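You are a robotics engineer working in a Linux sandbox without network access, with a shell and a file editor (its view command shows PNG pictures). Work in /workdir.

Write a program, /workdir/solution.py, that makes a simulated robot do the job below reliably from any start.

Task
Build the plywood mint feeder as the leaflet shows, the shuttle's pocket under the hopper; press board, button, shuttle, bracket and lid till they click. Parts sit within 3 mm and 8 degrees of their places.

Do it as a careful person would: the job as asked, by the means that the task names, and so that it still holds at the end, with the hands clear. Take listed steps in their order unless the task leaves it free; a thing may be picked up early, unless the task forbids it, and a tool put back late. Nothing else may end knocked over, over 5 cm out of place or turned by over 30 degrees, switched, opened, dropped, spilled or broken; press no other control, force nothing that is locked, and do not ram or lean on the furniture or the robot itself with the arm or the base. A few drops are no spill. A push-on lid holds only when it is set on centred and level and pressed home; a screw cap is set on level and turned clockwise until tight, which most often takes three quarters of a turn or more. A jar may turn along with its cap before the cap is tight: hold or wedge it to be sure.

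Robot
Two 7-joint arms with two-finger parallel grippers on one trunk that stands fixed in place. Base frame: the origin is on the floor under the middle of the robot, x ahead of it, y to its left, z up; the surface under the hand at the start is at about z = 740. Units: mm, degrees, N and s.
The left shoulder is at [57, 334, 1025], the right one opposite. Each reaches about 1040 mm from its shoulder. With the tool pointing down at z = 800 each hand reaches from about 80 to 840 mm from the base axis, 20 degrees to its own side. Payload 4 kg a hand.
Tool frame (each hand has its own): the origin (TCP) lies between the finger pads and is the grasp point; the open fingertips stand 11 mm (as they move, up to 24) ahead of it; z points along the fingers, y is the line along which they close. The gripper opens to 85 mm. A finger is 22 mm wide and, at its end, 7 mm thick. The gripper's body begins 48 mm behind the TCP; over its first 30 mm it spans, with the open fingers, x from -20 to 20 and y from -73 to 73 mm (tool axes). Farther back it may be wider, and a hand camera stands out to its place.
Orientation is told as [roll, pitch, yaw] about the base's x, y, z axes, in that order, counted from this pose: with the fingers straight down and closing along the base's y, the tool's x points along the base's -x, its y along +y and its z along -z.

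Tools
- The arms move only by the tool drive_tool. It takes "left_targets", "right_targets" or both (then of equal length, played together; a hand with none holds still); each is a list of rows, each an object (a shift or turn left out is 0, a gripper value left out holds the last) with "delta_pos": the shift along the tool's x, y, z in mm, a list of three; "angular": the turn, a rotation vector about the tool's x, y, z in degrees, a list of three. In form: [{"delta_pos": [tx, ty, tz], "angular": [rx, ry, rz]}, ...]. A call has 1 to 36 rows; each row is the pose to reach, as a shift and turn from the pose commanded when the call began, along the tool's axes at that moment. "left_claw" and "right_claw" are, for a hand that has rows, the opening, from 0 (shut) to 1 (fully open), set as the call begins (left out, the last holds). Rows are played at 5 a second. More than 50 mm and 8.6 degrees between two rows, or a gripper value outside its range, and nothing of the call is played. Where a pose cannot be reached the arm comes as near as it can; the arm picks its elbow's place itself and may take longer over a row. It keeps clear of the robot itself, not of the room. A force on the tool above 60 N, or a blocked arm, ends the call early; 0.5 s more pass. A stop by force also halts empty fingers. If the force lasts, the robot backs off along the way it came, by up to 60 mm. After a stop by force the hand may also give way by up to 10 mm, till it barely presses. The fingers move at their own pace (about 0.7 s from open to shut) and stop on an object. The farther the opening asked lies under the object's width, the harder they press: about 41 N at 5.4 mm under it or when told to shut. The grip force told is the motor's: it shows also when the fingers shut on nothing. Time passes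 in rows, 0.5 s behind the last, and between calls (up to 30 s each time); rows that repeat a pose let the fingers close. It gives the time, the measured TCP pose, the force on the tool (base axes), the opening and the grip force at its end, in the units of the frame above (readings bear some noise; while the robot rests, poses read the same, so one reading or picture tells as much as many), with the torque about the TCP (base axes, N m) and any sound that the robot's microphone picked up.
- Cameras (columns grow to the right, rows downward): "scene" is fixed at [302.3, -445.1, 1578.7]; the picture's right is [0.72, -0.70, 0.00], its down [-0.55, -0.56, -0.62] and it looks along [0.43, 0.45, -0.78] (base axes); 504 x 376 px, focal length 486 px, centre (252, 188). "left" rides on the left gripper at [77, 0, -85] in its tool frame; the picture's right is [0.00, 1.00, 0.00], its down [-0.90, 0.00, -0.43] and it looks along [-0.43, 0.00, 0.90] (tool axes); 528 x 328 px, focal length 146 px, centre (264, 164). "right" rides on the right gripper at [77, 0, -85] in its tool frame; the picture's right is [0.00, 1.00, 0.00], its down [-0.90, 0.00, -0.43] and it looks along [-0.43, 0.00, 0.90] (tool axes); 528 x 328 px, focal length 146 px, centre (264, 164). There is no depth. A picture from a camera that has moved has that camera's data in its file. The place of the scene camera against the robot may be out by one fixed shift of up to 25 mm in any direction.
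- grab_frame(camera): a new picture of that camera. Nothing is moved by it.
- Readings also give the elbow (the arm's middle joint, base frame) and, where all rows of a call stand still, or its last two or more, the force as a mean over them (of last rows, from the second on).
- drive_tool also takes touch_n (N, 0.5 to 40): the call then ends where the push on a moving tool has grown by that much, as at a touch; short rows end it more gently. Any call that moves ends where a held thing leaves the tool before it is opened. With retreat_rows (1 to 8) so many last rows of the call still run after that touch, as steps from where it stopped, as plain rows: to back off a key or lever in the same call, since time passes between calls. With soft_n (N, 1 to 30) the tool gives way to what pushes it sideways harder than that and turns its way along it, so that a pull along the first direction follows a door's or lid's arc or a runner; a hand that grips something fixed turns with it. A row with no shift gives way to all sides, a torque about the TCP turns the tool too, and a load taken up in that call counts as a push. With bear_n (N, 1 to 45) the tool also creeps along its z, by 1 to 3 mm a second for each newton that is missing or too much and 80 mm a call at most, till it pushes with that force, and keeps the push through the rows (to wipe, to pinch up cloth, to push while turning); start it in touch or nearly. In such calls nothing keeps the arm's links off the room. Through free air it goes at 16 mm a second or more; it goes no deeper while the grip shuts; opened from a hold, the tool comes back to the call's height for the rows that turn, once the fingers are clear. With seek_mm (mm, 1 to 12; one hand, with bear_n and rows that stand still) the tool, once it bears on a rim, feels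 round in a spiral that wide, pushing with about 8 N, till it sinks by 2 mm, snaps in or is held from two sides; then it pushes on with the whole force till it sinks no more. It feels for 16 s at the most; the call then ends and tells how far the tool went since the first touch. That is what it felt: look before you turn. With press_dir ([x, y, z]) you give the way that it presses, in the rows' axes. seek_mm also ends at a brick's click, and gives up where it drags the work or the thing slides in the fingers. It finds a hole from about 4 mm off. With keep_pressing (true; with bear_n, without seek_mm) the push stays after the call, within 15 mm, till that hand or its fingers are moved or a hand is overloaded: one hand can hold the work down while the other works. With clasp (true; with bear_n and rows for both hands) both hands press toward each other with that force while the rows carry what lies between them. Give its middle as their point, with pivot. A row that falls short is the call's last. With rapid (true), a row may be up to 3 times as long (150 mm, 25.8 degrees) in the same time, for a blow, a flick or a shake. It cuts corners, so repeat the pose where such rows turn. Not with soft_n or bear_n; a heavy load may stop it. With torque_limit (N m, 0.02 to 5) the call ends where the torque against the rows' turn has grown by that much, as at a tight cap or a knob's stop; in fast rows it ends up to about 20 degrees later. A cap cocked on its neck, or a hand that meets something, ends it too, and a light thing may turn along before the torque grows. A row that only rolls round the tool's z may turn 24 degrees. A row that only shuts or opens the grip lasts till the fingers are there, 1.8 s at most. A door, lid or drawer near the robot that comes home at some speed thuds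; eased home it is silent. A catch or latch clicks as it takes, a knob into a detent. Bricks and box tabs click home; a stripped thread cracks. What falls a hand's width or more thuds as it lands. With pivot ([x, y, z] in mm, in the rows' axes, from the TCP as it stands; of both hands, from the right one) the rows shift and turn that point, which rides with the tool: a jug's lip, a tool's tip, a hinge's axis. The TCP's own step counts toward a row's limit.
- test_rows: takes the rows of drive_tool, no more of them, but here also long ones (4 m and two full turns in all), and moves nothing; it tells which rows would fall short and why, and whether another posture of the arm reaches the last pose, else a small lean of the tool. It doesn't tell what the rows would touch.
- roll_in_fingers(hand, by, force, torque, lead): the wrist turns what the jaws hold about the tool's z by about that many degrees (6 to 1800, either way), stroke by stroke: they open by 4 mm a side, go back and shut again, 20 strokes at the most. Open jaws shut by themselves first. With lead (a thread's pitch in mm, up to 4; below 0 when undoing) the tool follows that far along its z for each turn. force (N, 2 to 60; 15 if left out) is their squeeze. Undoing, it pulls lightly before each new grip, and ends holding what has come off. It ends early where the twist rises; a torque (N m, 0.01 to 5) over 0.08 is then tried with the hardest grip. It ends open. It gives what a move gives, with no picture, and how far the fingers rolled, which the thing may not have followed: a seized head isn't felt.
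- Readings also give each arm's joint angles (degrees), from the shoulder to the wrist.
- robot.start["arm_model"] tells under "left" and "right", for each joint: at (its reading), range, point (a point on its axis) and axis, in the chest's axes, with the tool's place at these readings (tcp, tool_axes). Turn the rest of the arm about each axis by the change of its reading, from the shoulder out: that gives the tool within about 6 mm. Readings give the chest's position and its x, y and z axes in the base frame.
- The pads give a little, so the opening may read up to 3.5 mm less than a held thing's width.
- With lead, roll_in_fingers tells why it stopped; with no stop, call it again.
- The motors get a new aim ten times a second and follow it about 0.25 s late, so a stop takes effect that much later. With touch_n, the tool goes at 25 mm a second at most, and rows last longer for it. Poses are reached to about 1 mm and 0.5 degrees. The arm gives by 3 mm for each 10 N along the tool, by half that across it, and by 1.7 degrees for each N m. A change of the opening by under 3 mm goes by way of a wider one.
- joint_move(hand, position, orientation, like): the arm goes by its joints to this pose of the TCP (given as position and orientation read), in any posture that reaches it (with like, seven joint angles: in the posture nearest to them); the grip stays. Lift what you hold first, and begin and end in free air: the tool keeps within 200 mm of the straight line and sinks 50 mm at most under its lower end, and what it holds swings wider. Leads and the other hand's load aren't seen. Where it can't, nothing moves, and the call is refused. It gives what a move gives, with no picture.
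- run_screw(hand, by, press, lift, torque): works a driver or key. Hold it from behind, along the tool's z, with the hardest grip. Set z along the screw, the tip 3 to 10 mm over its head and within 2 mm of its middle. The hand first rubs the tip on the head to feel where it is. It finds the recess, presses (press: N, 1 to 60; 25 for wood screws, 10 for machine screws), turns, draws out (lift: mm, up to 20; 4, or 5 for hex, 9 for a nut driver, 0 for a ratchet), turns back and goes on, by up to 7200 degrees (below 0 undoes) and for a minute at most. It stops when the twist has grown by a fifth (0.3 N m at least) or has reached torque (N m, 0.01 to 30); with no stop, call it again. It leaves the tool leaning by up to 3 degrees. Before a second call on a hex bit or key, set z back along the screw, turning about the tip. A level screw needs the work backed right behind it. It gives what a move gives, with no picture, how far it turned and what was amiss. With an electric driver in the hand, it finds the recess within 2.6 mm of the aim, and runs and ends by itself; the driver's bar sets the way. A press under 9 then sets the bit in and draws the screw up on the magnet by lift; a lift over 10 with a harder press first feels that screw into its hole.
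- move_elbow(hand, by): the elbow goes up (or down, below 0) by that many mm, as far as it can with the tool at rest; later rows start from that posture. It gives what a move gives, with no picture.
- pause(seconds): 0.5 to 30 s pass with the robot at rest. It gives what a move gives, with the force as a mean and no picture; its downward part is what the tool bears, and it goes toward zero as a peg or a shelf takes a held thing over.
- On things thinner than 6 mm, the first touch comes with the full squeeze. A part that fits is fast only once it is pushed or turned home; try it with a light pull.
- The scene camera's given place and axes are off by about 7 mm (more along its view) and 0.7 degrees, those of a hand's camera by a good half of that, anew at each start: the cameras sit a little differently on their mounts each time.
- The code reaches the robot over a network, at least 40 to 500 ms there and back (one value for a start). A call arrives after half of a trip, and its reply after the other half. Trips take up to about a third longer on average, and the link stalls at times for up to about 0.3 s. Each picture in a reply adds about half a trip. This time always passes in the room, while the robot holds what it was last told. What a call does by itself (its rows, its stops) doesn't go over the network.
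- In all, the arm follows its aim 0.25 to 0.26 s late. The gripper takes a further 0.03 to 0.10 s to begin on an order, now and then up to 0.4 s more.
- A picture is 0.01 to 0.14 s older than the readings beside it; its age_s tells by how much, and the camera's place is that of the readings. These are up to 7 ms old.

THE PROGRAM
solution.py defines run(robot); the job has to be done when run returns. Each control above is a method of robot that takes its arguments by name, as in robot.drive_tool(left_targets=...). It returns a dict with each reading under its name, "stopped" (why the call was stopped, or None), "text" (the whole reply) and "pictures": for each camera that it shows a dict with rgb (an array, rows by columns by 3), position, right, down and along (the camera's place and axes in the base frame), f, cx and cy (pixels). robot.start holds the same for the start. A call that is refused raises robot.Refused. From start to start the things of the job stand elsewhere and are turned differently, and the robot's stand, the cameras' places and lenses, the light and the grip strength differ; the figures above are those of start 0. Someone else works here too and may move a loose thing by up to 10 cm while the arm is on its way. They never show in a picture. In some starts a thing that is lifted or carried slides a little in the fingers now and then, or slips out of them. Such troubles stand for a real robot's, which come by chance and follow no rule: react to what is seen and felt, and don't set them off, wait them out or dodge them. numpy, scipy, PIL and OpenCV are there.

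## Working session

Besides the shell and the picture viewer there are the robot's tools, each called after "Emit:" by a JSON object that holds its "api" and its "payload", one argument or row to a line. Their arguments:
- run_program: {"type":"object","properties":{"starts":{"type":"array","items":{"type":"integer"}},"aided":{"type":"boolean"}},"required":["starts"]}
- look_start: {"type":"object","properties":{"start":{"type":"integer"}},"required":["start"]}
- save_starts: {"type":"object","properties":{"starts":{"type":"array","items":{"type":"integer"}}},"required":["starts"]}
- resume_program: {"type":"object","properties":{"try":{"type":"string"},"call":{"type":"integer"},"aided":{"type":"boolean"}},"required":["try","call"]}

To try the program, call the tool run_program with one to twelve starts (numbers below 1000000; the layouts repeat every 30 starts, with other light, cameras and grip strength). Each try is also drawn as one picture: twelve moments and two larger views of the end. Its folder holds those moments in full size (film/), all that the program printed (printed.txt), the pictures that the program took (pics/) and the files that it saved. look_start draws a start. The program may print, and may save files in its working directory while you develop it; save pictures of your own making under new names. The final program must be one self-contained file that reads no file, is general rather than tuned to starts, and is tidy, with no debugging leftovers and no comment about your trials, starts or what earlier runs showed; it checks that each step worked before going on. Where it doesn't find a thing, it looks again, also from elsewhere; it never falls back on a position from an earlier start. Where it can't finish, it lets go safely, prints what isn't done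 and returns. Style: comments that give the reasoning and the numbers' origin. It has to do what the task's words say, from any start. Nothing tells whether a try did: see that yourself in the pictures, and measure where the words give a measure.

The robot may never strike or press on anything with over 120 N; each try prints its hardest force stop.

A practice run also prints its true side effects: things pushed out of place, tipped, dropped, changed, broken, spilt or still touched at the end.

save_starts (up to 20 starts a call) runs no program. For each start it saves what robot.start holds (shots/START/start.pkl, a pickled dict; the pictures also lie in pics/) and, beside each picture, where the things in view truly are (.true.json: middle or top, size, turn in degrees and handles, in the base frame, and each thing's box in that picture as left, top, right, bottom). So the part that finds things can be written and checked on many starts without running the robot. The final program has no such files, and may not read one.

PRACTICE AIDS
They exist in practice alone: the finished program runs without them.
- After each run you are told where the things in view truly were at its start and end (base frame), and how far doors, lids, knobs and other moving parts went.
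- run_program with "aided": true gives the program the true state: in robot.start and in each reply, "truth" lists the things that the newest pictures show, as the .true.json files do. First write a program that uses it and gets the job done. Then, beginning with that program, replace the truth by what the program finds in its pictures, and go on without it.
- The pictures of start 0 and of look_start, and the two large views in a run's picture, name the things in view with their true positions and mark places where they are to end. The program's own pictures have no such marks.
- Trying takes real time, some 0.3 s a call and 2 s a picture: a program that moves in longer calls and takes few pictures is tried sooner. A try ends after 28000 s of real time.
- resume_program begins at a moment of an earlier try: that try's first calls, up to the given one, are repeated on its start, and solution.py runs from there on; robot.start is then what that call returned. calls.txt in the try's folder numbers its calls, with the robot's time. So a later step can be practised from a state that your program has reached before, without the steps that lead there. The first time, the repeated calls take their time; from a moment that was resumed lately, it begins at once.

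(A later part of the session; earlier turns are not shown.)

```bash
cd /workdir && cat src/d_*.py src/e_*.py
```

```text
# ---------------------------------------------------------------------------
# Finding things
# ---------------------------------------------------------------------------

TABLE = 740.0  # the height of the mat, from the robot's data sheet
CELL = 4.0  # of the maps of the table, which cover all that the arms reach
MAP_X, MAP_Y = np.meshgrid(np.arange(120, 1160, CELL), np.arange(-760, 760, CELL), indexing="ij")


def cell_of(points):
    rows = np.clip(np.round((points[..., 0] - MAP_X[0, 0]) / CELL), 0, MAP_X.shape[0] - 1)
    columns = np.clip(np.round((points[..., 1] - MAP_Y[0, 0]) / CELL), 0, MAP_X.shape[1] - 1)
    return rows.astype(int), columns.astype(int)


class Thing:
    """A kind of thing at a pose. While it is `lost`, the pose is only where it was last, if anywhere.

    `seat` is its pose in the base's frame once it is built in. One that has `strayed` may have tumbled.
    """

    def __init__(self, kind, pose=None):
        self.kind, self.pose, self.seat = kind, pose, None
        self.lost, self.strayed = pose is None, False

    @property
    def body(self):
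        return self.kind.shape, self.pose

    @property
    def middle(self):
        return apply(self.pose, self.kind.shape.centre)


def bodies(things):
    return [thing.body for thing in things]


@functools.lru_cache(64)
def height_of(shape, pose_bytes):
    eye = np.array([600.0, 0.0, 1e6])  # so far up that its rays are as good as plumb
    rays = unit(np.stack([MAP_X, MAP_Y, np.full(MAP_X.shape, TABLE)], -1).reshape(-1, 3) - eye)
    far = cast([(shape, np.frombuffer(pose_bytes).reshape(4, 4))], eye, rays)[0]
    return np.float32(np.maximum(eye[2] + rays[:, 2] * far, TABLE)).reshape(MAP_X.shape)


def height_map(things):
    heights = np.full(MAP_X.shape, TABLE, np.float32)
    for thing in things:
        heights = np.maximum(heights, height_of(thing.kind.shape, thing.pose.tobytes()))
    return heights


def colour_map(material, views, masks, heights):
    """How much the views agree that this material is at that height over each cell."""
    points = np.stack([MAP_X, MAP_Y, heights + 0 * MAP_X], -1)
    total, weights = 0.0, 0.03  # a tenth of what a view from 270 mm weighs
    for view, mask in zip(views, masks):
        pixels = view.project(points)
        weight = view.sample(mask, pixels) * (view.focal / np.linalg.norm(points - view.pose[:3, 3], axis=2)) ** 2
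        total, weights = total + weight * view.sample(view.shares[material], pixels), weights + weight
    return total / weights


def mat_area(views):
    """The cells of the mat, without a rim of 12 mm. Nothing beyond it belongs to the job."""
    green = colour_map(MAT, views, [view.unclaimed([]) for view in views], TABLE) > 0.4
    labels, count = ndimage.label(ndimage.binary_opening(green, iterations=3))
    area = np.zeros(MAP_X.shape, np.uint8)
    if count:
        largest = labels == 1 + np.argmax(np.bincount(labels.ravel())[1:])
        cv2.fillConvexPoly(area, cv2.convexHull(np.int32(np.argwhere(largest)[:, ::-1])), 1)
    return ndimage.binary_erosion(area, iterations=3)


def best_views(views, masks, point, radius, count):
    """The views that show the most of a ball there, and in the most detail."""
    ball = point + 0.6 * radius * np.r_[np.eye(3)[:2], -np.eye(3)[:2], np.zeros((1, 3))]
    worth = [view.sample(mask, view.project(ball)[None]).mean() / np.linalg.norm(point - view.pose[:3, 3])
             for view, mask in zip(views, masks)]
    return [k for k in np.argsort(worth)[::-1][:count] if worth[k] > 0]


class Patch:
    """A small, coarse cut-out of a view, in which a drawn shape is slid over its colours."""

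    def __init__(self, view, mask, point, kind, slides):
        self.view, self.kind = view, kind
        centre = view.project(point)
        ball = point + kind.shape.radius * unit(np.array(list(itertools.product((-1, 0, 1), repeat=3))))
        half = np.clip(np.abs(view.project(ball) - centre).max(), 4, 400)
        step = max(1.0, half / 18)
        moves = np.clip((view.project(point + slides) - centre) / step, -30, 30)
        inner = int(half / step) + 3
        spare = int(np.abs(moves).max()) + 2
        self.moves = moves + spare
        grid = centre + step * np.mgrid[-inner - spare:inner + spare + 1, -inner - spare:inner + spare + 1].T
        self.rays = view.rays(grid[spare:-spare, spare:-spare].reshape(-1, 2))
        self.side = 2 * inner + 1

        def cut(image):
            return view.sample(cv2.blur(image, (round(step), round(step))), grid)

        self.mask = cut(mask)
        self.colours = {material: cut(view.shares[material] * mask)
                        for solid in kind.shape.solids for material in set(solid.materials)}

    def score(self, pose):
        """For each slide: the area whose colour fits, less that which doesn't and less the thing's
        own colour in a band around it. Also the whole area."""
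        _, _, material, owner = cast([(self.kind.shape, pose)], self.view.pose[:3, 3], self.rays)
        material, inside = material.reshape(self.side, -1), np.uint8(owner == 0).reshape(self.side, -1)
        band = cv2.dilate(inside, np.ones((7, 7), np.uint8)) - cv2.dilate(inside, np.ones((3, 3), np.uint8))
        total = -0.5 * cv2.matchTemplate(self.mask, np.float32(inside), cv2.TM_CCORR)
        for each, colour in self.colours.items():
            stencil = 1.5 * inside * (material == each) - 0.7 * band * (each == self.kind.colour)
            total += cv2.matchTemplate(colour, np.float32(stencil), cv2.TM_CCORR)
        return self.view.sample(total, self.moves[None])[0], inside.sum()


def doubt_of(kind, pose, place, loose=False):
    """How far a pose may be out. What lies plainly as it was laid out has only three freedoms."""
    plain = not loose and lean(pose) < 1.5 and kind not in (DECK, BRACKET, WALL)
    spin = kind.folds > 0 or not plain
    return np.array([place, place, 0, 0, 0, 2.0 * place * spin] if plain else
                    [place, place, 0.7 * place, 1.5 * place, 1.5 * place, 2.0 * place])


def merit(kind, pose, views, things):
    """One figure for what `match` gives. Right poses get over 0.4 in a close view. Only about two
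    thirds of the clear tube's edges ever show, which is made up for."""
    edges, colours = match(kind.shape, pose, views, bodies(things))
    return edges * (0.4 + 0.6 * colours) * (1.5 if kind is TUBE else 1)


def refit(kind, pose, views, things, loose, doubt=4):
    """The pose near this one that the views bear out best, and its merit."""
    pose = fit(kind.shape, pose, views, doubt_of(kind, pose, doubt, loose), bodies(things),
               [max(2, share * doubt) for share in (2, 1.5, 1, 0.7, 0, 0)])
    return pose, merit(kind, pose, views, things)


def flipped(kind, pose, axis):
    """The pose after a half turn about the thing's own x, y or z axis."""
    return pose @ shift(*kind.shape.centre) @ turn(*180 * np.eye(3)[axis]) @ shift(*-kind.shape.centre)


def lid_way_up(pose, view):
    """The lid's outline is the same upside down. Its top is evenly red, with the darkest spots at
    over 0.7 of the brightest; on its hollow side the inner wall brings that under 0.5."""
    top = apply(inv(pose), view.pose[:3, 3])[2] > LID.shape.centre[2]
    spots = np.concatenate([circle(radius) for radius in (5, 9, 12.5)])
    spots = apply(pose, np.c_[spots, np.full(len(spots), LID.shape.high[2] * top)])
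    dark, bright = np.percentile(view.sample(view.rgb[..., 0], view.project(spots)[None]), [8, 85])
    return flipped(LID, pose, 0) if (dark < 0.6 * bright) == top else pose


def find_leaflet(views, area):
    """The leaflet is the largest pale patch on the mat, and its foot is that patch's long near edge."""
    pale = (colour_map(WHITE, views, [view.unclaimed([]) for view in views], TABLE) > 0.3) & area
    labels, count = ndimage.label(ndimage.binary_opening(ndimage.binary_closing(pale, iterations=2)))
    sizes = np.bincount(labels.ravel())[1:]
    if not count or sizes.max() * CELL ** 2 < 100 ** 2:
        return None
    cells = np.c_[MAP_X.ravel(), MAP_Y.ravel(), np.zeros(MAP_X.size)][labels.ravel() == 1 + sizes.argmax()]
    options = []
    for yaw in range(-150, -29, 2):
        across, back, _ = apply(turn(z=-yaw), cells).T
        front = np.percentile(back, 0.5)
        foot = across[back < front + 20]
        middle = np.percentile(foot, [2, 98]).mean()
        options.append((len(foot), turn(z=yaw) @ shift(middle, front - LEAFLET.shape.low[1], TABLE)))
    pose = max(options, key=lambda option: option[0])[1]
    return fit(LEAFLET.shape, pose, views, (10, 10, 0, 0, 0, 3), reaches=(8, 5, 3))


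def seeds(kind, views, masks, area, ground, fallen):
    """The cells over which the views show the most of the thing's colour."""
    shape = kind.shape
    marks = [(kind.colour, next(solid.centre[2] for solid in shape.solids if kind.colour in solid.materials))]
    if fallen:  # it lies low then, and the button may show nothing but its black back
        marks += [(kind.colour, 6.0)] + [(BLACK, 10.0)] * (kind is BUTTON)
    signs = np.max([ndimage.gaussian_filter(colour_map(colour, views, masks, ground + level) * area,
                                            min(0.35 * shape.radius, 50) / CELL) for colour, level in marks], axis=0)
    peaks = np.argwhere((signs == ndimage.maximum_filter(signs, size=5)) & (signs > max(0.25 * signs.max(), 0.01)))
    return sorted(map(tuple, peaks), key=lambda cell: -signs[cell])[:4]


def guesses_at(kind, rest, foot, views, masks):
    """For each heading of the thing in that attitude: how well its colours fit near the foot, and where."""
    shape = kind.shape
    span = np.linspace(-1, 1, 21) * max(14, 0.5 * shape.radius)
    slides = np.stack(np.meshgrid(span, span, [0.0]), -1).reshape(-1, 3)
    middle = foot + apply(rest, shape.centre) * UP
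    patches = [Patch(views[k], masks[k], middle, kind, slides) for k in best_views(views, masks, middle, shape.radius, 4)]
    level = lean(rest) < 1 or lean(rest) > 179
    for yaw in range(0, 360 if not level else 360 // kind.folds if kind.folds else 1, 12) if patches else ():
        pose = turn(z=yaw) @ rest
        pose = shift(*middle - apply(pose, shape.centre)) @ pose
        scores, areas = zip(*[patch.score(pose) for patch in patches])
        scores = np.sum(scores, axis=0) / (sum(areas) + 10)
        yield scores.max(), shift(*slides[scores.argmax()]) @ pose


def search(kind, views, things, area, falls=None):
    """The pose in the area that the views bear out best, and its merit; the things are known.

    The thing is taken to lie as it was laid out, or else in one of the attitudes `falls`, on the mat
    or on top of other things.
    """
    shape, fallen = kind.shape, falls is not None
    masks = [view.unclaimed(things) for view in views]
    ground = ndimage.grey_opening(height_map(things), size=5) if fallen else np.full(MAP_X.shape, TABLE)
    guesses = []
    for cell in seeds(kind, views, masks, area, ground, fallen):
        for height, rest in itertools.product({TABLE, round(ground[cell])}, falls if fallen else kind.rests):
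            guesses += guesses_at(kind, rest, np.array([MAP_X[cell], MAP_Y[cell], height]), views, masks)
    tried, best = [], (None, 0.0)
    for score, pose in sorted(guesses, key=lambda guess: -guess[0]):
        if len(tried) == (10 if fallen else 5) or score < 0.02:
            break
        if any(gap(pose, other)[0] < 0.4 * shape.radius and gap(pose, other)[1] < 18 for other in tried):
            continue
        tried.append(pose)
        middle = apply(pose, shape.centre)
        near = [views[k] for k in best_views(views, masks, middle, shape.radius, 6)]
        if near:
            wide = max(3.0, min(9.0, 0.12 * shape.radius * near[0].scale(middle)))
            pose = fit(shape, pose, near, doubt_of(kind, pose, 6, fallen), bodies(things),
                       (wide, wide, 0.7 * wide, 3, 2, 2))
            best = max(best, (pose, merit(kind, pose, near, things)), key=lambda pair: pair[1])
    return best


def search_fallen(kind, views, things, area, best):
    """Improves on the best (pose, merit) so far, for a thing that may have fallen.

    A pose with more freedom always fits a little better, so each kind of pose has to beat the plainer
    ones by a margin: lying on a face, then leaning anyhow. At the end the thing's two ends, which may
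    look alike from afar, are tried both ways.
    """
    for falls, enough in ((kind.rests + kind.falls, 0.6), (kind.leans, 0.5)):
        if best[1] < enough:
            pose, worth = search(kind, views, things, area, falls)
            if worth > best[1] + 0.08:
                best = pose, worth
    if best[0] is None or lean(best[0]) < 12:
        return best
    masks = [view.unclaimed(things) for view in views]
    near = [views[k] for k in best_views(views, masks, apply(best[0], kind.shape.centre), kind.shape.radius, 6)]
    poses = [best[0]] + [flipped(kind, best[0], axis) for axis in range(3)]
    return max((refit(kind, pose, near, things, True, 3) for pose in poses), key=lambda pair: pair[1])


def bottom_of(kind, pose):
    return apply(pose, kind.shape.corners)[:, 2].min()


def on_mat(kind, pose):
    """Heights are only seen to about 2 mm: what comes that near to the mat is taken to touch it."""
    rise = bottom_of(kind, pose) - TABLE
    return shift(z=-rise) @ pose if rise < 2.5 else pose


# ---------------------------------------------------------------------------
# The arms
# ---------------------------------------------------------------------------

UPPER_ARM, FOREARM, HAND_LENGTH = 421.0, 314.5, 309.5  # as the robot's arm model gives them


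class Trouble(Exception):
    """A move or a step that did not go as meant."""


def clearance(points, things):
    """How near the points come to the things or the table; 30 mm stands for anything farther."""
    least = min(30.0, points[:, 2].min() - TABLE + 2)  # the table's height is sure, the rest to 2 mm
    low, high = points.min(0), points.max(0)
    for thing in things:
        shape = thing.kind.shape
        if np.linalg.norm(np.clip(thing.middle, low, high) - thing.middle) < shape.radius + least:
            local = apply(inv(thing.pose), points)
            local = local[((local > shape.low - 30) & (local < shape.high + 30)).all(1)]
            if len(local):
                least = min(least, shape.depth_of(local).min())
    return least


@functools.lru_cache(None)
def hand_points(opening):
    return np.r_[hand_shape(min(opening, 85)).skin, WRIST.skin[::2]]


def hand_at(pose, opening):
    """A hand, as a thing that is in the other hand's way."""
    return Thing(Kind("hand", Shape(*hand_shape(int(np.clip(opening, 0, 85))).solids, *WRIST.solids), HAND), pose)


def turned_apart(pose):
    """The tool's orientation as a tilt (a rotation vector) on top of a yaw."""
    tilt = swing(-UP, pose[:3, 2])
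    return rotvec(tilt), heading(inv(tilt) @ pose @ TOOL_DOWN)


def glide(a, b, laps):
    """Poses from a to b that turn about the vertical the short way, plus so many whole turns."""
    (tilt_a, yaw_a), (tilt_b, yaw_b) = turned_apart(a), turned_apart(b)
    spin = wrap(yaw_b - yaw_a) + 360 * laps
    count = math.ceil(max(gap(a, b)[0] / 30, (abs(spin) + np.linalg.norm(tilt_b - tilt_a)) / 7.5, 1))
    return [shift(*(a[:3, 3] + share * (b - a)[:3, 3])) @ turn(*(tilt_a + share * (tilt_b - tilt_a)))
            @ turn(z=yaw_a + share * spin) @ TOOL_DOWN for share in np.linspace(0, 1, count + 1)]


class Arm:
    """One arm with its hand and camera.

    `held` is the thing in the hand, `grip` its pose in the tool's frame and `width` the opening on
    it. `seen` is that pose as the hand's camera makes it out, to compare later pictures with.
    """

    def __init__(self, robot, side, sounds):
        self.robot, self.side, self.sign = robot, side, 1 if side == "left" else -1
        self.shoulder = np.array([60.0, 330.0 * self.sign, 1025.0])
        self.parking = self.own(420, 470, 1060, 60)
        self.lens, self.sounds = Lens(), sounds
        self.held = self.grip = self.width = self.seen = None
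        self.note(robot.start)
        self.mount = inv(self.pose) @ picture_pose(robot.start["pictures"][side])

    def own(self, x, y, z, yaw, tilt=0.0):
        """A pose that is given for the left arm, mirrored to this one's side."""
        return shift(x, y * self.sign, z) @ turn(z=yaw * self.sign) @ turn(y=-tilt) @ TOOL_DOWN

    def note(self, reply):
        self.pose = shift(*reply[self.side + "_position"])
        self.pose[:3, :3] = Rotation.from_euler("xyz", reply[self.side + "_orientation"], True).as_matrix()
        self.pose = self.pose @ TOOL_DOWN
        self.opening, self.joints = reply[self.side + "_opening"], reply[self.side + "_joint angles"]
        self.force = np.array(reply[self.side + "_contact_force"])
        self.grips = self.opening > 2 and reply[self.side + "_finger_force"] > 3
        if self.held:
            self.held.pose = self.pose @ self.grip
        return reply

    def call(self, control, **arguments):
        """Also counts the joints that are heard to snap home or to pop out."""
        try:
            reply = getattr(self.robot, control)(**arguments)
        except self.robot.Refused as refusal:
            raise Trouble(str(refusal)) from refusal
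        for sound in ("snap", "pop"):
            self.sounds[sound] += (reply.get("heard") or "").count(sound)
        dbg_call(control, reply)  #D
        return reply

    @property
    def load(self):
        """Points on the held thing, in the tool's frame."""
        return apply(self.grip, self.held.kind.shape.skin[::3]) if self.held else None

    def look(self):
        picture = self.call("grab_frame", camera=self.side)["pictures"][self.side]
        return View(picture, self.lens, picture_pose(picture) @ inv(self.mount), self.opening)

    # --- What the arm can reach ---

    def posture(self, pose):
        """The wrist's place and its three angles, with the elbow at its highest."""
        wrist = pose[:3, 3] - HAND_LENGTH * pose[:3, 2]
        span, along = np.linalg.norm(wrist - self.shoulder), unit(wrist - self.shoulder)
        over = unit(UP - along * along[2])
        bend = math.acos(np.clip((span ** 2 + FOREARM ** 2 - UPPER_ARM ** 2) / (2 * span * FOREARM), -1, 1))
        forearm = math.cos(bend) * along - math.sin(bend) * over
        under = -math.sin(bend) * along - math.cos(bend) * over
        x, y, z = forearm @ pose[:3, :3]
        aside = math.atan2(pose[:3, 2] @ np.cross(forearm, under), pose[:3, 2] @ under)
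        return wrist, span, *np.degrees([aside, math.acos(np.clip(z, -1, 1)), -self.sign * math.atan2(y, x)])

    def strain(self, pose):
        """How much of its room the arm uses up at this pose: over 1, the pose is ruled out.

        The bounds keep off the stretched arm (735 mm), the straight wrist, the joints' stops (175,
        117 and 175 degrees), the other arm's parking place and whatever stands beside the mat.
        """
        wrist, span, fifth, sixth, seventh = self.posture(pose)
        across = self.sign * np.array([wrist[1], pose[1, 3]])
        return max(abs(span - 520) / 198, abs(fifth) / 130, abs(sixth - 64) / 48, abs(seventh) / 160,
                   *np.abs(across - 180) / 390, (620 - wrist[0]) / 440)

    def route(self, start, end, things, load=None):
        """Poses that go up, across and down again, or None.

        The way across is 20 mm over whatever is under the hand and its load (points in the tool's
        frame), so that a part that slips has not far to fall. The leaflet and the other hand are too
        tall for that: where they are in the way, the hand first draws back from them.
        """
        points = np.r_[hand_points(round(self.opening))[::6], hand_points(20)[::6], np.zeros((0, 3)) if load is None else load]
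        tall = [thing for thing in things if thing.kind is LEAFLET or thing.kind.colour == HAND]
        floor = ndimage.grey_dilation(height_map([thing for thing in things if thing not in tall]), size=9) + 20
        backs = [shift(*(unit((self.shoulder - pose[:3, 3]) * (1, 0.5, 0)) * 130)) @ pose for pose in (start, end)]
        for stops in ([start, end], [start, backs[1], end], [start, backs[0], end], [start, *backs, end]):
            poses = []
            for a, b in zip(stops, stops[1:]):
                ways = [glide(a, b, laps) for laps in (0, -1, 1)]
                poses += min(ways, key=lambda way: np.abs(np.unwrap([self.posture(pose)[4] for pose in way],
                                                                    period=360)).max().round())[bool(poses):]
            placed = np.array([apply(pose, points) for pose in poses])
            heights = np.array([pose[2, 3] for pose in poses])
            heights += np.maximum(0, (floor[cell_of(placed)] - placed[..., 2]).max(1))
            if load is None:  # what it is on its way to may have been moved into its path
                heights = np.maximum(heights, min(end[2, 3], TABLE + 180))
            # The arm cuts corners, so it climbs early and sinks late, and never dips between two humps.
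            heights = ndimage.maximum_filter1d(heights, 3) if np.ptp(heights) < 150 else heights
            heights = np.minimum(np.maximum.accumulate(heights), np.maximum.accumulate(heights[::-1])[::-1])
            poses = [shift(z=height - pose[2, 3]) @ pose for pose, height in zip(poses, heights)]
            worst = max(1.0, self.strain(start), self.strain(end)) + 0.05
            nearest = min(10, *[clearance(apply(pose, points), tall) - 1 for pose in (start, end)])
            if all(self.strain(pose) < worst and clearance(apply(pose, points), tall) > nearest for pose in poses):
                return [poses[0], *poses, poses[-1], end, end]
        return None

    # --- Moves ---

    def drive(self, poses, opening=None, **options):
        """One call. Rows count from the pose as it was read, so that errors don't add up."""
        rows = [{"delta_pos": step[:3, 3].tolist(), "angular": rotvec(step).tolist()}
                for step in inv(self.pose) @ np.array(poses)]
        if opening is not None:
            options[self.side + "_claw"] = float(np.clip(opening / 85, 0, 1))
        reply = self.note(self.call("drive_tool", **{self.side + "_targets": rows}, **options))
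        dbg_reply(self, reply, options, poses[-1])  #D
        if self.held and (not self.grips or "left the tool" in (reply["stopped"] or "")):
            self.held.lost, self.held = True, None
            raise Trouble("the part left the fingers")
        return reply

    def follow(self, poses, stride=45.0, **options):
        """Goes through the poses in rows of `stride` mm and 8 degrees at most. Gives the last reply."""
        poses = list(poses)
        while True:
            rows = [self.pose]
            while poses and len(rows) <= 20:  # so that a call turns by less than half a turn
                distance, angle = gap(rows[-1], poses[0])
                count = math.ceil(max(distance / stride, angle / 8, 1e-3))
                rows.append(between(rows[-1], poses.pop(0) if count == 1 else poses[0], 1 / count))
            reply = self.drive(rows[1:], **options)
            if reply["stopped"] and "touch_n" in options:
                return reply
            distance, angle = gap(self.pose, rows[-1])
            if reply["stopped"] or distance > 25 or angle > 5:
                raise Trouble(reply["stopped"] or f"the {self.side} hand fell short")
            if not poses:
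                return reply

    def travel(self, target, things, opening=None):
        """Goes to the target without touching the things; the fingers open on the way up."""
        poses = self.route(self.pose, target, [thing for thing in things if thing is not self.held], self.load)
        if poses is None:
            raise Trouble(f"the {self.side} hand has no free way")
        if gap(self.pose, poses[0])[0] > 5:
            self.follow(poses[:2], 20 if self.held else 30)
        self.follow(poses[1:], 30 if self.held else 45, opening=opening)

    def fingers(self, opening):
        self.drive([self.pose], opening)

    def press(self, force, seconds, **options):
        """Creeps straight down till it bears with that force."""
        return self.drive([self.pose] * round(5 * seconds), bear_n=force,
                          press_dir=(-self.pose[2, :3]).tolist(), **options)

    def settle(self, target, within, pivot=(0, 0, 0)):
        """Brings a point of the tool over its place at the target, unless it touches something.

        Each move ends some 0.5 mm astray and one under 0.7 mm is not made, so it tries a few times,
        going up and down by turns.
        """
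        for _ in range(7):
            off = apply(target, pivot) - apply(self.pose, pivot)
            if np.linalg.norm(off[:2]) < within and abs(off[2]) < 2.5 and gap(self.pose, target)[1] < 0.7:
                return
            goal = shift(z=(0 if np.linalg.norm(off) > 1.2 else 1.2 if off[2] > 0 else -1.2)) @ target
            feel = {"touch_n": 5} if off[2] < -3 else {}
            if self.follow([goal, goal], 5 if feel else 20, **feel)["stopped"]:
                return
```

```bash
cd /workdir && cat src/f_*.py; sed -n 1,300p src/g_*.py
```

```text
# ---------------------------------------------------------------------------
# Choosing grips and places
# ---------------------------------------------------------------------------

TAKE_PLAY, LEAVE_PLAY = 14, 8  # how much wider than a part the fingers are before and after


def twins(kind):
    """The turns about its z that leave a thing the same."""
    return [turn(z=angle) for angle in range(0, 360, 360 // kind.folds if kind.folds else 15)]


class Grasp:
    """A pinch taken along a line, with the tool tilted about that line away from the part's z."""

    def __init__(self, kind, pinch, line, tilt):
        self.kind, self.pinch, self.tilt = kind, pinch, tilt
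        self.frame = shift(*pinch.middle)
        self.frame[:3, :3] = np.c_[np.cross(line, -UP), line, -UP]
        self.frame = self.frame @ turn(y=tilt)

    def askew(self, pose):
        """Whether the line slopes by over 6 degrees: a hand rolled that far meets the table first."""
        return abs((pose @ self.frame)[2, 1]) > 0.1

    def tool(self, pose):
        """The tool's pose for the part's.

        On a sloping line the fingers close level, and reach past its lower end. Tilted pads reach
        down with a corner, which goes next to the pinch's middle and no deeper than the fingertips
        would. The fingers end 1 mm over the part's lowest point, so as not to catch what it lies on.
        """
        tool, depth, half = pose @ self.frame, self.pinch.depth, self.pinch.width / 2
        if self.askew(pose):
            line = tool[:3, 1]
            tool = shift(*tool[:3, 3] - half * abs(line[2]) * UP) @ swing(line, unit(line * (1, 1, 0))) \
                @ shift(*-tool[:3, 3]) @ tool
        tip, middle = tip_reach(2 * half - 2), tool[2, 3]
        tool = tool @ shift(max(0, 11 - depth) * np.clip(2 * tool[2, 0], -1, 1), 0, depth - tip)
        lowest = apply(tool, [(x, y * (half + 11), tip) for x in (-11, 11) for y in (-1, 1)])[:, 2]
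        floor = max(TABLE, bottom_of(self.kind, pose)) + 1
        return shift(z=max(0, middle - depth - lowest.reshape(2, 2).mean(1).min(), floor - lowest.min())) @ tool

    def rest(self, angle):
        """The part's attitude when it is turned about the line till it is that far from upright."""
        return self.kind.grounded(turn(*-math.copysign(angle, self.tilt) * self.frame[:3, 1]))


def grasps(kind, pose):
    """The grasps whose line is about level and whose tool comes from above."""
    for pinch in kind.pinches:
        if pinch.line is not None:
            lines = [pinch.line, -pinch.line]
        else:
            level = heading(inv(pose)) if lean(pose) < 5 else math.degrees(math.atan2(pose[2, 1], pose[2, 0]))
            lines = [turn(z=level + angle)[:3, 0] for angle in range(0, 360, 15)]
        for line in lines:
            if abs(pose[2, :3] @ line) < (0.55 if pinch.line is not None else 0.16):
                options = [Grasp(kind, pinch, line, tilt) for tilt in range(-165, 181, 15)]
                yield from (grasp for grasp in options if (pose @ grasp.frame)[2, 2] < -0.35)


def pose_cost(arm, tool, opening, things):
    """What speaks against the hand coming straight down to this pose; infinite if it can't."""
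    strain = max(arm.strain(tool), arm.strain(shift(z=70) @ tool))
    if strain > 1:
        return np.inf
    points = apply(tool, hand_points(round(opening)))
    room = clearance(points, things)
    if room > 1:
        sweep = np.concatenate([points[k::3] + UP * rise for k, rise in zip((0, 1, 2, 0, 1, 2), (6, 14, 25, 40, 60, 85))])
        room = min(room, clearance(sweep, things))
    return strain ** 4 + 4 / room + (lean(tool @ TOOL_DOWN) / 45) ** 2 if room > 1 else np.inf


class Move:
    """A thing is to be taken by an arm with a grasp, and brought to the pose `goal`."""

    def __init__(self, arm, thing, grasp, cost, goal=None):
        self.arm, self.thing, self.grasp, self.cost, self.goal = arm, thing, grasp, cost, goal
        self.take = grasp.tool(thing.pose)

    @property
    def manner(self):
        """Moves that are alike in this would go wrong alike."""
        return self.arm, self.grasp.pinch, *np.round(1.4 * self.take[:3, :3]).ravel()


def takes(arms, thing, things, failures):
    """The ways in which the thing can be taken, the best first.

    The shutting fingers must meet nothing else. It counts against a way if it has failed before, or if
    the camera won't see the thing for others in front of it.
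    """
    found, others = [], [other for other in things if other is not thing]
    for grasp, arm in itertools.product(grasps(thing.kind, thing.pose), arms):
        move, width = Move(arm, thing, grasp, 0), grasp.pinch.width
        cost = pose_cost(arm, move.take, width + TAKE_PLAY, things)
        if cost < np.inf and clearance(apply(move.take, hand_points(round(width))), others) > 0:
            eye = (move.take @ arm.mount)[:3, 3] + 35 * UP
            sight = thing.middle - eye
            hidden = cast(bodies(others), eye, unit(sight)[None])[0][0] < np.linalg.norm(sight) - 10
            move.cost = cost + grasp.pinch.cost + grasp.askew(thing.pose) + 1.5 * hidden + 2 * failures[move.manner]
            found.append(move)
    return sorted(found, key=lambda move: move.cost)


def best_move(moves, goals_for, things):
    """The best of the ways to take a thing, with the best of its goals, which come with their costs."""
    pairs = []
    for move in moves:
        arm, held = move.arm, inv(move.thing.pose) @ move.take
        seventh = arm.posture(move.take)[4]
        for cost, goal in goals_for(move):
            put = goal @ held
            strain = arm.strain(put) if put[2, 2] < -0.3 else np.inf
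            if strain <= 1:
                pairs.append((move.cost + cost + abs(arm.posture(put)[4] - seventh) / 400, strain ** 4, move, goal, put))
    options, known = [], {}
    for cost, _, move, goal, put in sorted(pairs, key=lambda pair: pair[0] + pair[1]):
        others = [thing for thing in things if thing is not move.thing]
        key = (move.arm, move.grasp.pinch, put.round(1).tobytes())
        if key not in known:
            if len(known) >= (150 if options else 1500):
                break
            known[key] = pose_cost(move.arm, put, move.grasp.pinch.width + LEAVE_PLAY, others)
        if known[key] < np.inf:
            options.append((cost + known[key], move, goal, put, others))
    for cost, move, goal, put, others in sorted(options, key=lambda option: option[0])[:40]:
        load = apply(inv(move.take) @ move.thing.pose, move.thing.kind.shape.skin[::3])
        if move.arm.route(move.take, put, others, load) and move.arm.route(move.arm.parking, move.take, things):
            return Move(move.arm, move.thing, move.grasp, cost, goal)
    return None


def room_map(things, area):
    """For each cell, how far it is from the mat's rim and from the things. Tall ones count as 40 mm
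    wider all round, since the hand's body has to pass them."""
    heights = height_map(things)
    low = ndimage.distance_transform_edt(area & (heights < TABLE + 1))
    tall = ndimage.distance_transform_edt(heights < TABLE + 40)
    return np.minimum(low * CELL, tall * CELL - 40)


def handy(arms, point):
    """How easily the arms' upright hands get there, as the worse one's strain."""
    costs = []
    for arm in arms:
        yaw = math.degrees(math.atan2(*(point - arm.shoulder)[1::-1]))
        costs.append(arm.strain(shift(*point) @ turn(z=yaw + 180) @ TOOL_DOWN))
    return max(costs)


def base_places(arms, base, things, area):
    """Free places for the base at which both hands reach all of the feeder, with their costs."""
    room = room_map([thing for thing in things if thing is not base and thing.seat is None], area)
    inside = np.mgrid[-95:96:10, -70:71:10, 0:1].reshape(3, -1).T
    marks = [(-76, 34, 130), (76, 34, 130), (-38, -36, 90), (52, -36, 90), (22, 30, 230)]
    poses = [shift(x, y, TABLE) @ turn(z=yaw) for x in range(360, 601, 20) for y in range(-140, 141, 20)
             for yaw in range(0, 360, 30)]
    places = []
    for pose in [base.pose, *poses]:
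        free = room[cell_of(apply(pose, inside))].min()
        if free > 6:
            strain = max(handy(arms, point) for point in apply(pose, marks))
            distance, angle = gap(pose, base.pose)
            if strain < 0.97:
                places.append((2 * strain ** 6 + 20 / min(free, 50) + distance / 400 + angle / 180, pose))
    return sorted(places, key=lambda place: place[0])


def spare_places(arms, thing, size, things, area):
    """Places with that much room all round, which one of the arms reaches easily, with their costs."""
    room = room_map([other for other in things if other is not thing], area)
    spots = []
    for x, y in itertools.product(range(300, 761, 20), range(-500, 501, 20)):
        point = np.array([x, y, TABLE + 60])
        free = room[cell_of(point)] - size
        strain = min(handy([arm], point) for arm in arms) if free > 12 else np.inf
        if strain < 0.93:
            spots.append((strain ** 6 + 30 / min(free, 60) + np.linalg.norm(point - thing.middle) / 400, point))
    chosen = []
    for cost, point in sorted(spots, key=lambda spot: spot[0]):
        if len(chosen) < 14 and all(np.linalg.norm(point - other) > 70 for _, other in chosen):
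            chosen.append((cost, point))
    return [(cost, shift(*point[:2], TABLE) @ turn(z=yaw)) for cost, point in chosen for yaw in range(0, 360, 30)]


def room_needed(kind, rest):
    """How far a thing in that attitude reaches from its middle, also if it should topple."""
    corners = apply(kind.grounded(rest), kind.shape.corners)
    return max(np.linalg.norm(corners[:, :2], axis=1).max(), 0 if rest is kind.rests[0] else corners[:, 2].max())


def best_drop(arm, goals, things):
    """The best of the goals, which come with their costs, for the thing that the arm holds."""
    others, options = [thing for thing in things if thing is not arm.held], []
    for cost, goal in goals:
        tool = goal @ inv(arm.grip)
        cost += pose_cost(arm, tool, arm.width + LEAVE_PLAY, others)
        options.append((cost + abs(arm.posture(tool)[4] - arm.posture(arm.pose)[4]) / 400, goal))
    for cost, goal in sorted(options, key=lambda option: option[0])[:40]:
        if cost < np.inf and arm.route(arm.pose, goal @ inv(arm.grip), others, arm.load):
            return goal
    return None


def prod_pose(arms, point, things, tilts):
    """An arm and a pose at which the lowest edge of its shut fingertips is on that point, or None.
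    The hand best leans to its own side."""
    options = []
    for arm, yaw, tilt in itertools.product(arms, range(0, 360, 15), tilts):
        tool = shift(*point) @ turn(z=yaw) @ turn(y=tilt) @ TOOL_DOWN @ shift(11 * np.sign(tilt), 0, -tip_reach(0))
        options.append((pose_cost(arm, shift(z=10) @ tool, 0, things) + arm.sign * tool[1, 2], arm, tool))
    cost, arm, tool = min(options, key=lambda option: option[0])
    return (arm, tool) if cost < np.inf else None


# ---------------------------------------------------------------------------
# The job
# ---------------------------------------------------------------------------

class Step:
    """A part's seat in the base's frame, and how far it is pushed in from its first touch.

    A part that has to click comes with the point of it at which it can be pressed home. `host` is
    the part whose play it has to follow.
    """

    def __init__(self, kind, seat, depth, click_point=None, host=None):
        self.kind, self.seat, self.depth = kind, shift(*seat), depth
        self.click_point, self.host = click_point, host
        self.part, self.clicked, self.tries = None, False, 0


def leaflet_steps():
    bracket = Step(BRACKET, (22, 30, 79), 8, (38, 0, 20))
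    return [Step(BOARD, (-38, -36, 19), 4, (0, 0, 4)), Step(BUTTON, (52, -36, 15), 10, (0, 0, 23)),
            Step(CUP, (-31, 22, 15), 2), Step(SERVO, (5.5, 53, 49), 10),
            Step(WALL, (-76, 34, 4), 11), Step(WALL, (76, 34, 4), 11), Step(DECK, (0, 34, 73), 10),
            Step(SHUTTLE, (0, 53, 79.6), 4, (-2, 2, 17.6)), bracket,
            Step(TUBE, (22, 30, 87.5), 13, host=bracket), Step(LID, (22, 30, 163.5), 9, (0, 0, 11.8), bracket)]


# Where the hands look from (x, y, z, yaw, tilt): over the leaflet's top, then lower for the detail.
HIGH_STATIONS = ((450, 120, 1080, 0, 0), (540, 150, 1060, 5, 30), (500, 380, 1080, 60, 0), (600, 330, 1060, 45, 25))
LOW_STATIONS = ((600, 350, 920, 90), (610, 200, 920, 135), (450, 330, 920, 180), (450, 80, 920, 90))
SEARCH_ORDER = (BASE, DECK, WALL, WALL, RACK, BOARD, STAND, CUP, TUBE, SHUTTLE, BRACKET, BUTTON, LID, SERVO, PAD)
# Where a part is tried, beside its seat: there twice, then on a ring as wide as the seats' lead-ins.
FEELING = [(0, 0), (0, 0), *circle(1.7, corners=6)[[0, 3, 1, 4, 2, 5]]]
FOUND = 0.3  # wrong poses get a merit of 0.27 at most
EXPECTED = 0.2  # this is enough where the thing is expected anyway, and nothing else fits better


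def top_of(thing):
    return apply(thing.pose, thing.kind.shape.corners)[:, 2].max()


def over(thing, tool, opening):
    """The tool's pose, lifted till the fingers are 22 mm over the thing."""
    return shift(z=top_of(thing) + 22 - apply(tool, hand_points(round(opening)))[:, 2].min()) @ tool


class Job:
    def __init__(self, robot):
        self.sounds, self.failures = collections.Counter(), collections.Counter()
        self.arms = [Arm(robot, side, self.sounds) for side in ("left", "right")]
        self.kit = [Thing(kind) for kind in (LEAFLET, *SEARCH_ORDER)]
        self.leaflet, self.base = self.kit[:2]
        self.steps, self.area, self.base_handy = leaflet_steps(), None, False
        self.chance = np.random.default_rng(0)

    @property
    def things(self):
        """Those whose places are known."""
        return [thing for thing in self.kit if not (thing.lost or thing.seat is not None and self.base.lost)]

    @property
    def holder(self):
        return next((arm for arm in self.arms if arm.held), None)

    def others(self, thing):
        return [other for other in self.things if other is not thing]

    def partner(self, arm):
        return self.arms[arm is self.arms[0]]

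    def travel(self, arm, target, opening=None):
        other = self.partner(arm)
        arm.travel(target, [*self.things, hand_at(other.pose, other.opening)], opening)

    def park(self, arm):
        if gap(arm.pose, arm.parking)[0] > 30:
            self.travel(arm, arm.parking)

    def go(self, arm, target, opening=None):
        self.park(self.partner(arm))
        self.travel(arm, target, opening)

    def put(self, thing, pose):
        """Notes where a thing is. The base takes along what is built on it."""
        thing.pose, thing.lost = pose, False
        for part in self.kit if thing is self.base else ():
            if part.seat is not None:
                part.pose = pose @ part.seat

    # --- Finding things ---

    def get_ready(self):
        """Lifts the hands over everything, and brings each arm into the posture that the plans assume."""
        for arm in self.arms:
            arm.follow([shift(-30, 0, 1100 - arm.pose[2, 3]) @ arm.pose], opening=85)
        for arm in self.arms:
            if arm.joints[1] < 0 or arm.joints[6] < 0:
                arm.note(arm.call("joint_move", hand=arm.side, position=[400, 300 * arm.sign, 1100],
                                  orientation=[0, 0, 45 * arm.sign], like=[-20, 22, -45, 90, 15, 80, 110]))
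            arm.follow([arm.parking])

    def look_from(self, stations):
        """A view from each (arm, pose) that there is a way to."""
        views = []
        for arm, pose in stations:
            if self.holder in (arm, None) and arm.route(arm.pose, pose, self.others(arm.held), arm.load):
                self.go(arm, pose, None if arm.held else 85)
                views.append(arm.look())
        return views

    def survey(self):
        """Looks over the whole mat, learns how the cameras sit and finds the kit."""
        views = []
        for stations, arms in ((HIGH_STATIONS, self.arms), (LOW_STATIONS, self.arms[::-1])):
            views += self.look_from([(arm, arm.own(*station)) for arm in arms for station in stations])
            self.area = mat_area(views)
            pose = find_leaflet(views, self.area)
            if pose is not None:
                self.put(self.leaflet, pose)
        for thing in self.kit[1:]:
            pose, worth = search(thing.kind, views, self.things, self.area)
            dbg(f"found {thing.kind.name} {worth:.2f}")  #D
            # Until the base has shown the cameras' errors, nothing fits well.
            if worth > (FOUND if thing.kind.pinches and thing is not self.base else FOUND / 2):
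                self.put(thing, pose)
                if thing is self.base:
                    calibrate([thing], [(4, 4, 0, 0, 0, 2)], views, (8, 6, 5, 4, 3, 3, 2, 2))
        sharp = [thing for thing in self.things if thing.kind not in (LEAFLET, TUBE, STAND, PAD)]
        calibrate(sharp, [doubt_of(thing.kind, thing.pose, 3) for thing in sharp], views, (3, 2, 2))

    def safe_height(self, arm):
        """The TCP's height at which the hand and its load pass over the feeder and any loose part."""
        top = max([TABLE + TUBE.shape.high[2]] + [top_of(thing) for thing in self.kit if thing.seat is not None])
        return top + 30 + max(24, arm.load[:, 2].max() if arm.held else 0)

    def stations_round(self, point):
        """Three poses from which the nearer hand sees that place."""
        arm = self.holder or self.arms[int(point[1] < 0)]
        way = (point - arm.shoulder) * (1, 1, 0)
        place = arm.shoulder + unit(way) * np.clip(np.linalg.norm(way), 380, 610)
        ahead = math.degrees(math.atan2(way[1], way[0])) + 180
        return [(arm, shift(*place[:2], self.safe_height(arm) + 20) @ turn(z=ahead + side) @ TOOL_DOWN)
                for side in (-115, 0, 115)]

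    def near(self, point, radius):
        return self.area & (np.hypot(MAP_X - point[0], MAP_Y - point[1]) < radius)

    def stations_all_over(self):
        """Poses like those of the survey, but never the same twice, so as to see behind things."""
        return [(arm, shift(*self.chance.uniform(-40, 40, 2)) @ arm.own(x, y, max(z, self.safe_height(arm)), *angles))
                for arm in self.arms for x, y, z, *angles in LOW_STATIONS + HIGH_STATIONS[1::2]]

    def find_again(self, thing):
        """Looks for a lost thing round its last place, then over the whole mat, and then round the
        place that has looked most like it."""
        kind, things, views = thing.kind, self.others(self.holder and self.holder.held), []
        thing.strayed, pose = True, thing.pose
        for closely, enough in ((True, 0.4), (False, 0.5), (True, FOUND)):
            if closely and pose is None:
                continue
            middle = apply(pose, kind.shape.centre) if closely else None
            views += self.look_from(self.stations_round(middle) if closely else self.stations_all_over())
            area = self.near(middle, 200) if closely else self.area
            pose, worth = search(kind, views, things, area)
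            if thing.pose is not None:  # it may be in its seat, or wherever else it was
                there = refit(kind, thing.pose, views[:3], things, thing is not self.base)
                pose, worth = there if there[1] > worth + 0.05 else (pose, worth)
            if thing is not self.base:
                pose, worth = search_fallen(kind, views, things, area, (pose, worth))
            dbg(f"find again {kind.name} {worth:.2f} {None if pose is None else (pose[:3, 3], round(heading(pose)), round(lean(pose)))} {dbg_off(kind, pose)}")  #D
            for view in views[-3:]:  #D
                dbg_view(self, view, "again", [] if pose is None else [(kind.shape, pose)], bodies(self.things))  #D
            if worth > enough:
                return self.put(thing, on_mat(kind, pose))
        raise Trouble(f"the {kind.name} was not found")

    def confirm(self, thing, view):
        """Fits a loose thing anew in a close view; tells whether it lies the way round that was thought.

        Some things look much the same after a half turn, and any may have been moved by 10 cm.
        """
        kind, others, options = thing.kind, self.others(thing), []
        for pose in [thing.pose] + [flipped(kind, thing.pose, 2)] * (kind in (BOARD, SERVO, DECK)):
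            pose = fit(kind.shape, pose, [view], doubt_of(kind, pose, 3) * (1, 1, 0.1, 0.5, 0.5, 1), bodies(others))
            options.append((pose, merit(kind, pose, [view], others)))
        pose, worth = max(options, key=lambda option: option[1])
        moved = worth < 0.55 and search(kind, [view], others, self.near(thing.middle, 130))[1] > worth + 0.12
        dbg(f"confirm {kind.name} {[round(float(o[1]), 2) for o in options]} moved {np.round(gap(pose, thing.pose), 1)} {moved} {dbg_off(kind, pose)}")  #D
        dbg_view(self, view, "confirm", [(kind.shape, pose)], bodies(others))  #D
        if moved or worth < EXPECTED:
            thing.lost = True
            raise Trouble(f"the {kind.name} is not where it was")
        if kind is LID and thing.strayed:
            pose = lid_way_up(pose, view)
        angle = gap(pose, thing.pose)[1]
        self.put(thing, pose)
        return angle < 90

    # --- Handling ---

    def see_grip(self, arm, view, grip, doubt, reaches):
        """Fits the held thing in its hand's view, from that pose in the hand; gives the pose and its merit."""
        kind, others = arm.held.kind, self.others(arm.held)
        pose = fit(kind.shape, view.tool @ grip, [view], doubt, bodies(others), reaches, view.tool[:3, :3])
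        return inv(view.tool) @ pose, merit(kind, pose, [view], others)

    def track_grip(self, arm, view):
        """Follows a part that has slid along the fingers or has turned between the pads, and tells
        whether it shows there at all. Light and background alone favour a slid pose by up to 0.08, and
        a turned one, with its three freedoms, by up to 0.2."""
        reaches = (8, 6, 4, 3, 2, 2)
        still, slid, turned = (self.see_grip(arm, view, arm.seen, *how) for how in (
            (np.zeros(6), ()), ((0, 0, 3, 0, 0, 0), reaches), ((3, 0, 2, 0, 5, 0), reaches)))
        seen = turned if slid[1] < min(0.5, turned[1] - 0.2) else slid if slid[1] > still[1] + 0.09 else still
        dbg_grip(self, arm, view, "hover", [still, slid, turned], seen)  #D
        arm.grip, arm.seen = seen[0] @ inv(arm.seen) @ arm.grip, seen[0]
        arm.held.pose = arm.pose @ arm.grip
        return max(slid[1], turned[1]) > 0.1

    def take(self, move):
        arm, thing, grasp, pinch = move.arm, move.thing, move.grasp, move.grasp.pinch
        opening = pinch.width + TAKE_PLAY
        self.failures[move.manner] += 1  # till it has worked
        self.go(arm, over(thing, move.take, opening), opening)
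        if not self.confirm(thing, arm.look()):
            raise Trouble(f"the {thing.kind.name} lies the other way round")
        tool = grasp.tool(thing.pose)
        arm.settle(shift(z=-16) @ over(thing, tool, opening), 1.2)
        for _ in range(2):
            if gap(arm.pose, tool)[0] > 1.5 and abs(arm.force[2]) < 3:
                arm.follow([tool], 4, touch_n=8)
        dbg(f"take {thing.kind.name} {arm.side} tilt {grasp.tilt} pinch {thing.kind.pinches.index(pinch)} askew {grasp.askew(thing.pose)} off {(inv(tool) @ arm.pose)[:3, 3]}")  #D
        thing.lost = True  # unless all goes well, the fingers may have pushed it
        if arm.pose[2, 3] > tool[2, 3] + 3:
            raise Trouble(f"the fingers did not get round the {thing.kind.name}")
        arm.fingers(pinch.width - 3 if pinch.thin else 0)  # 5.4 mm under the width gives the full force
        grip = inv(arm.pose) @ thing.pose
        middle, line = apply(grip, pinch.middle), grip[:3, :3] @ grasp.frame[:3, 1]
        if not (arm.grips and pinch.width * line[1] - 3.5 < arm.opening < pinch.width + 3):
            dbg(f"  opening {arm.opening} for {pinch.width}")  #D
            arm.fingers(opening)
            raise Trouble(f"the fingers did not close on the {thing.kind.name}")
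        # The pads bring the part to their middle, and turn flat sides square to them.
        square = np.eye(4) if pinch.line is None or grasp.askew(thing.pose) else swing(line, np.array(Y_LINE))
        arm.grip = shift(middle[0], 0, middle[2]) @ square @ shift(*-middle) @ grip
        arm.held, arm.width, thing.lost = thing, arm.opening, False
        self.failures[move.manner] -= 1
        view = arm.look()
        arm.seen = self.see_grip(arm, view, arm.grip, (2, 1, 0, 1, 2, 2), (4, 3, 2, 2, 2))[0]
        dbg_grip(self, arm, view, "taken", [self.see_grip(arm, view, g, np.zeros(6), ()) for g in (arm.grip, arm.seen)], None)  #D

    def let_go(self, arm):
        thing, arm.held = arm.held, None
        arm.fingers(arm.width + LEAVE_PLAY)
        arm.follow([over(thing, arm.pose, arm.opening)], 12)

    def set_down(self, arm, goal, stays):
        """Lowers the held thing till it touches and lets go. Unless it `stays` so, it is looked for anew."""
        thing = arm.held
        self.go(arm, shift(z=20) @ goal @ inv(arm.grip))
        self.track_grip(arm, arm.look())
        arm.settle(shift(z=6) @ goal @ inv(arm.grip), 2)
        arm.press(4, 2.4)
        dbg(f"set down {thing.kind.name} lean {lean(goal):.0f} off {(thing.pose - goal)[:3, 3]} force {arm.force}")  #D
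        thing.lost = True
        self.let_go(arm)
        if stays:
            self.put(thing, shift(*(thing.pose - goal)[:2, 3]) @ goal)
            self.confirm(thing, arm.look())

    def move_aside(self, thing, moves, arms):
        """Brings a thing to where one of the arms takes it easily.

        Best, it is set down as it belongs on the mat. A hand can't turn it over in one go, so next best
        is as near to upright as it gets: it topples the rest of the way, or comes to lie on its side.
        Failing that it is moved just as it lies.
        """
        kind = thing.kind
        partly = [functools.partial(Grasp.rest, angle=angle) for angle in (30, 55, 70, 90)
                  if angle < lean(thing.pose) - 30 and kind is not WALL]
        for rest in [lambda _: kind.rests[0], *partly, lambda _: thing.pose] if moves else ():
            places = spare_places(arms, thing, room_needed(kind, rest(moves[0].grasp)), self.things, self.area)

            def goals_for(move):
                attitudes = [kind.grounded(rest(move.grasp) @ twin) for twin in twins(kind)[:max(1, kind.folds)]]
                return [(cost, place @ attitude) for cost, place in places for attitude in attitudes]

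            for first in range(0, len(moves), 12):
                move = best_move(moves[first:first + 12], goals_for, self.things)
                if move:
                    self.take(move)
                    return self.set_down(move.arm, move.goal, rest(move.grasp) is kind.rests[0])
        raise Trouble(f"there is no way to take the {kind.name}")

    def put_away(self, arm):
        thing, kind = arm.held, arm.held.kind
        for rest in (kind.rests[0], thing.pose):
            places = spare_places([arm], thing, room_needed(kind, rest), self.things, self.area)
            goal = best_drop(arm, [(cost, place @ kind.grounded(rest)) for cost, place in places], self.things)
```

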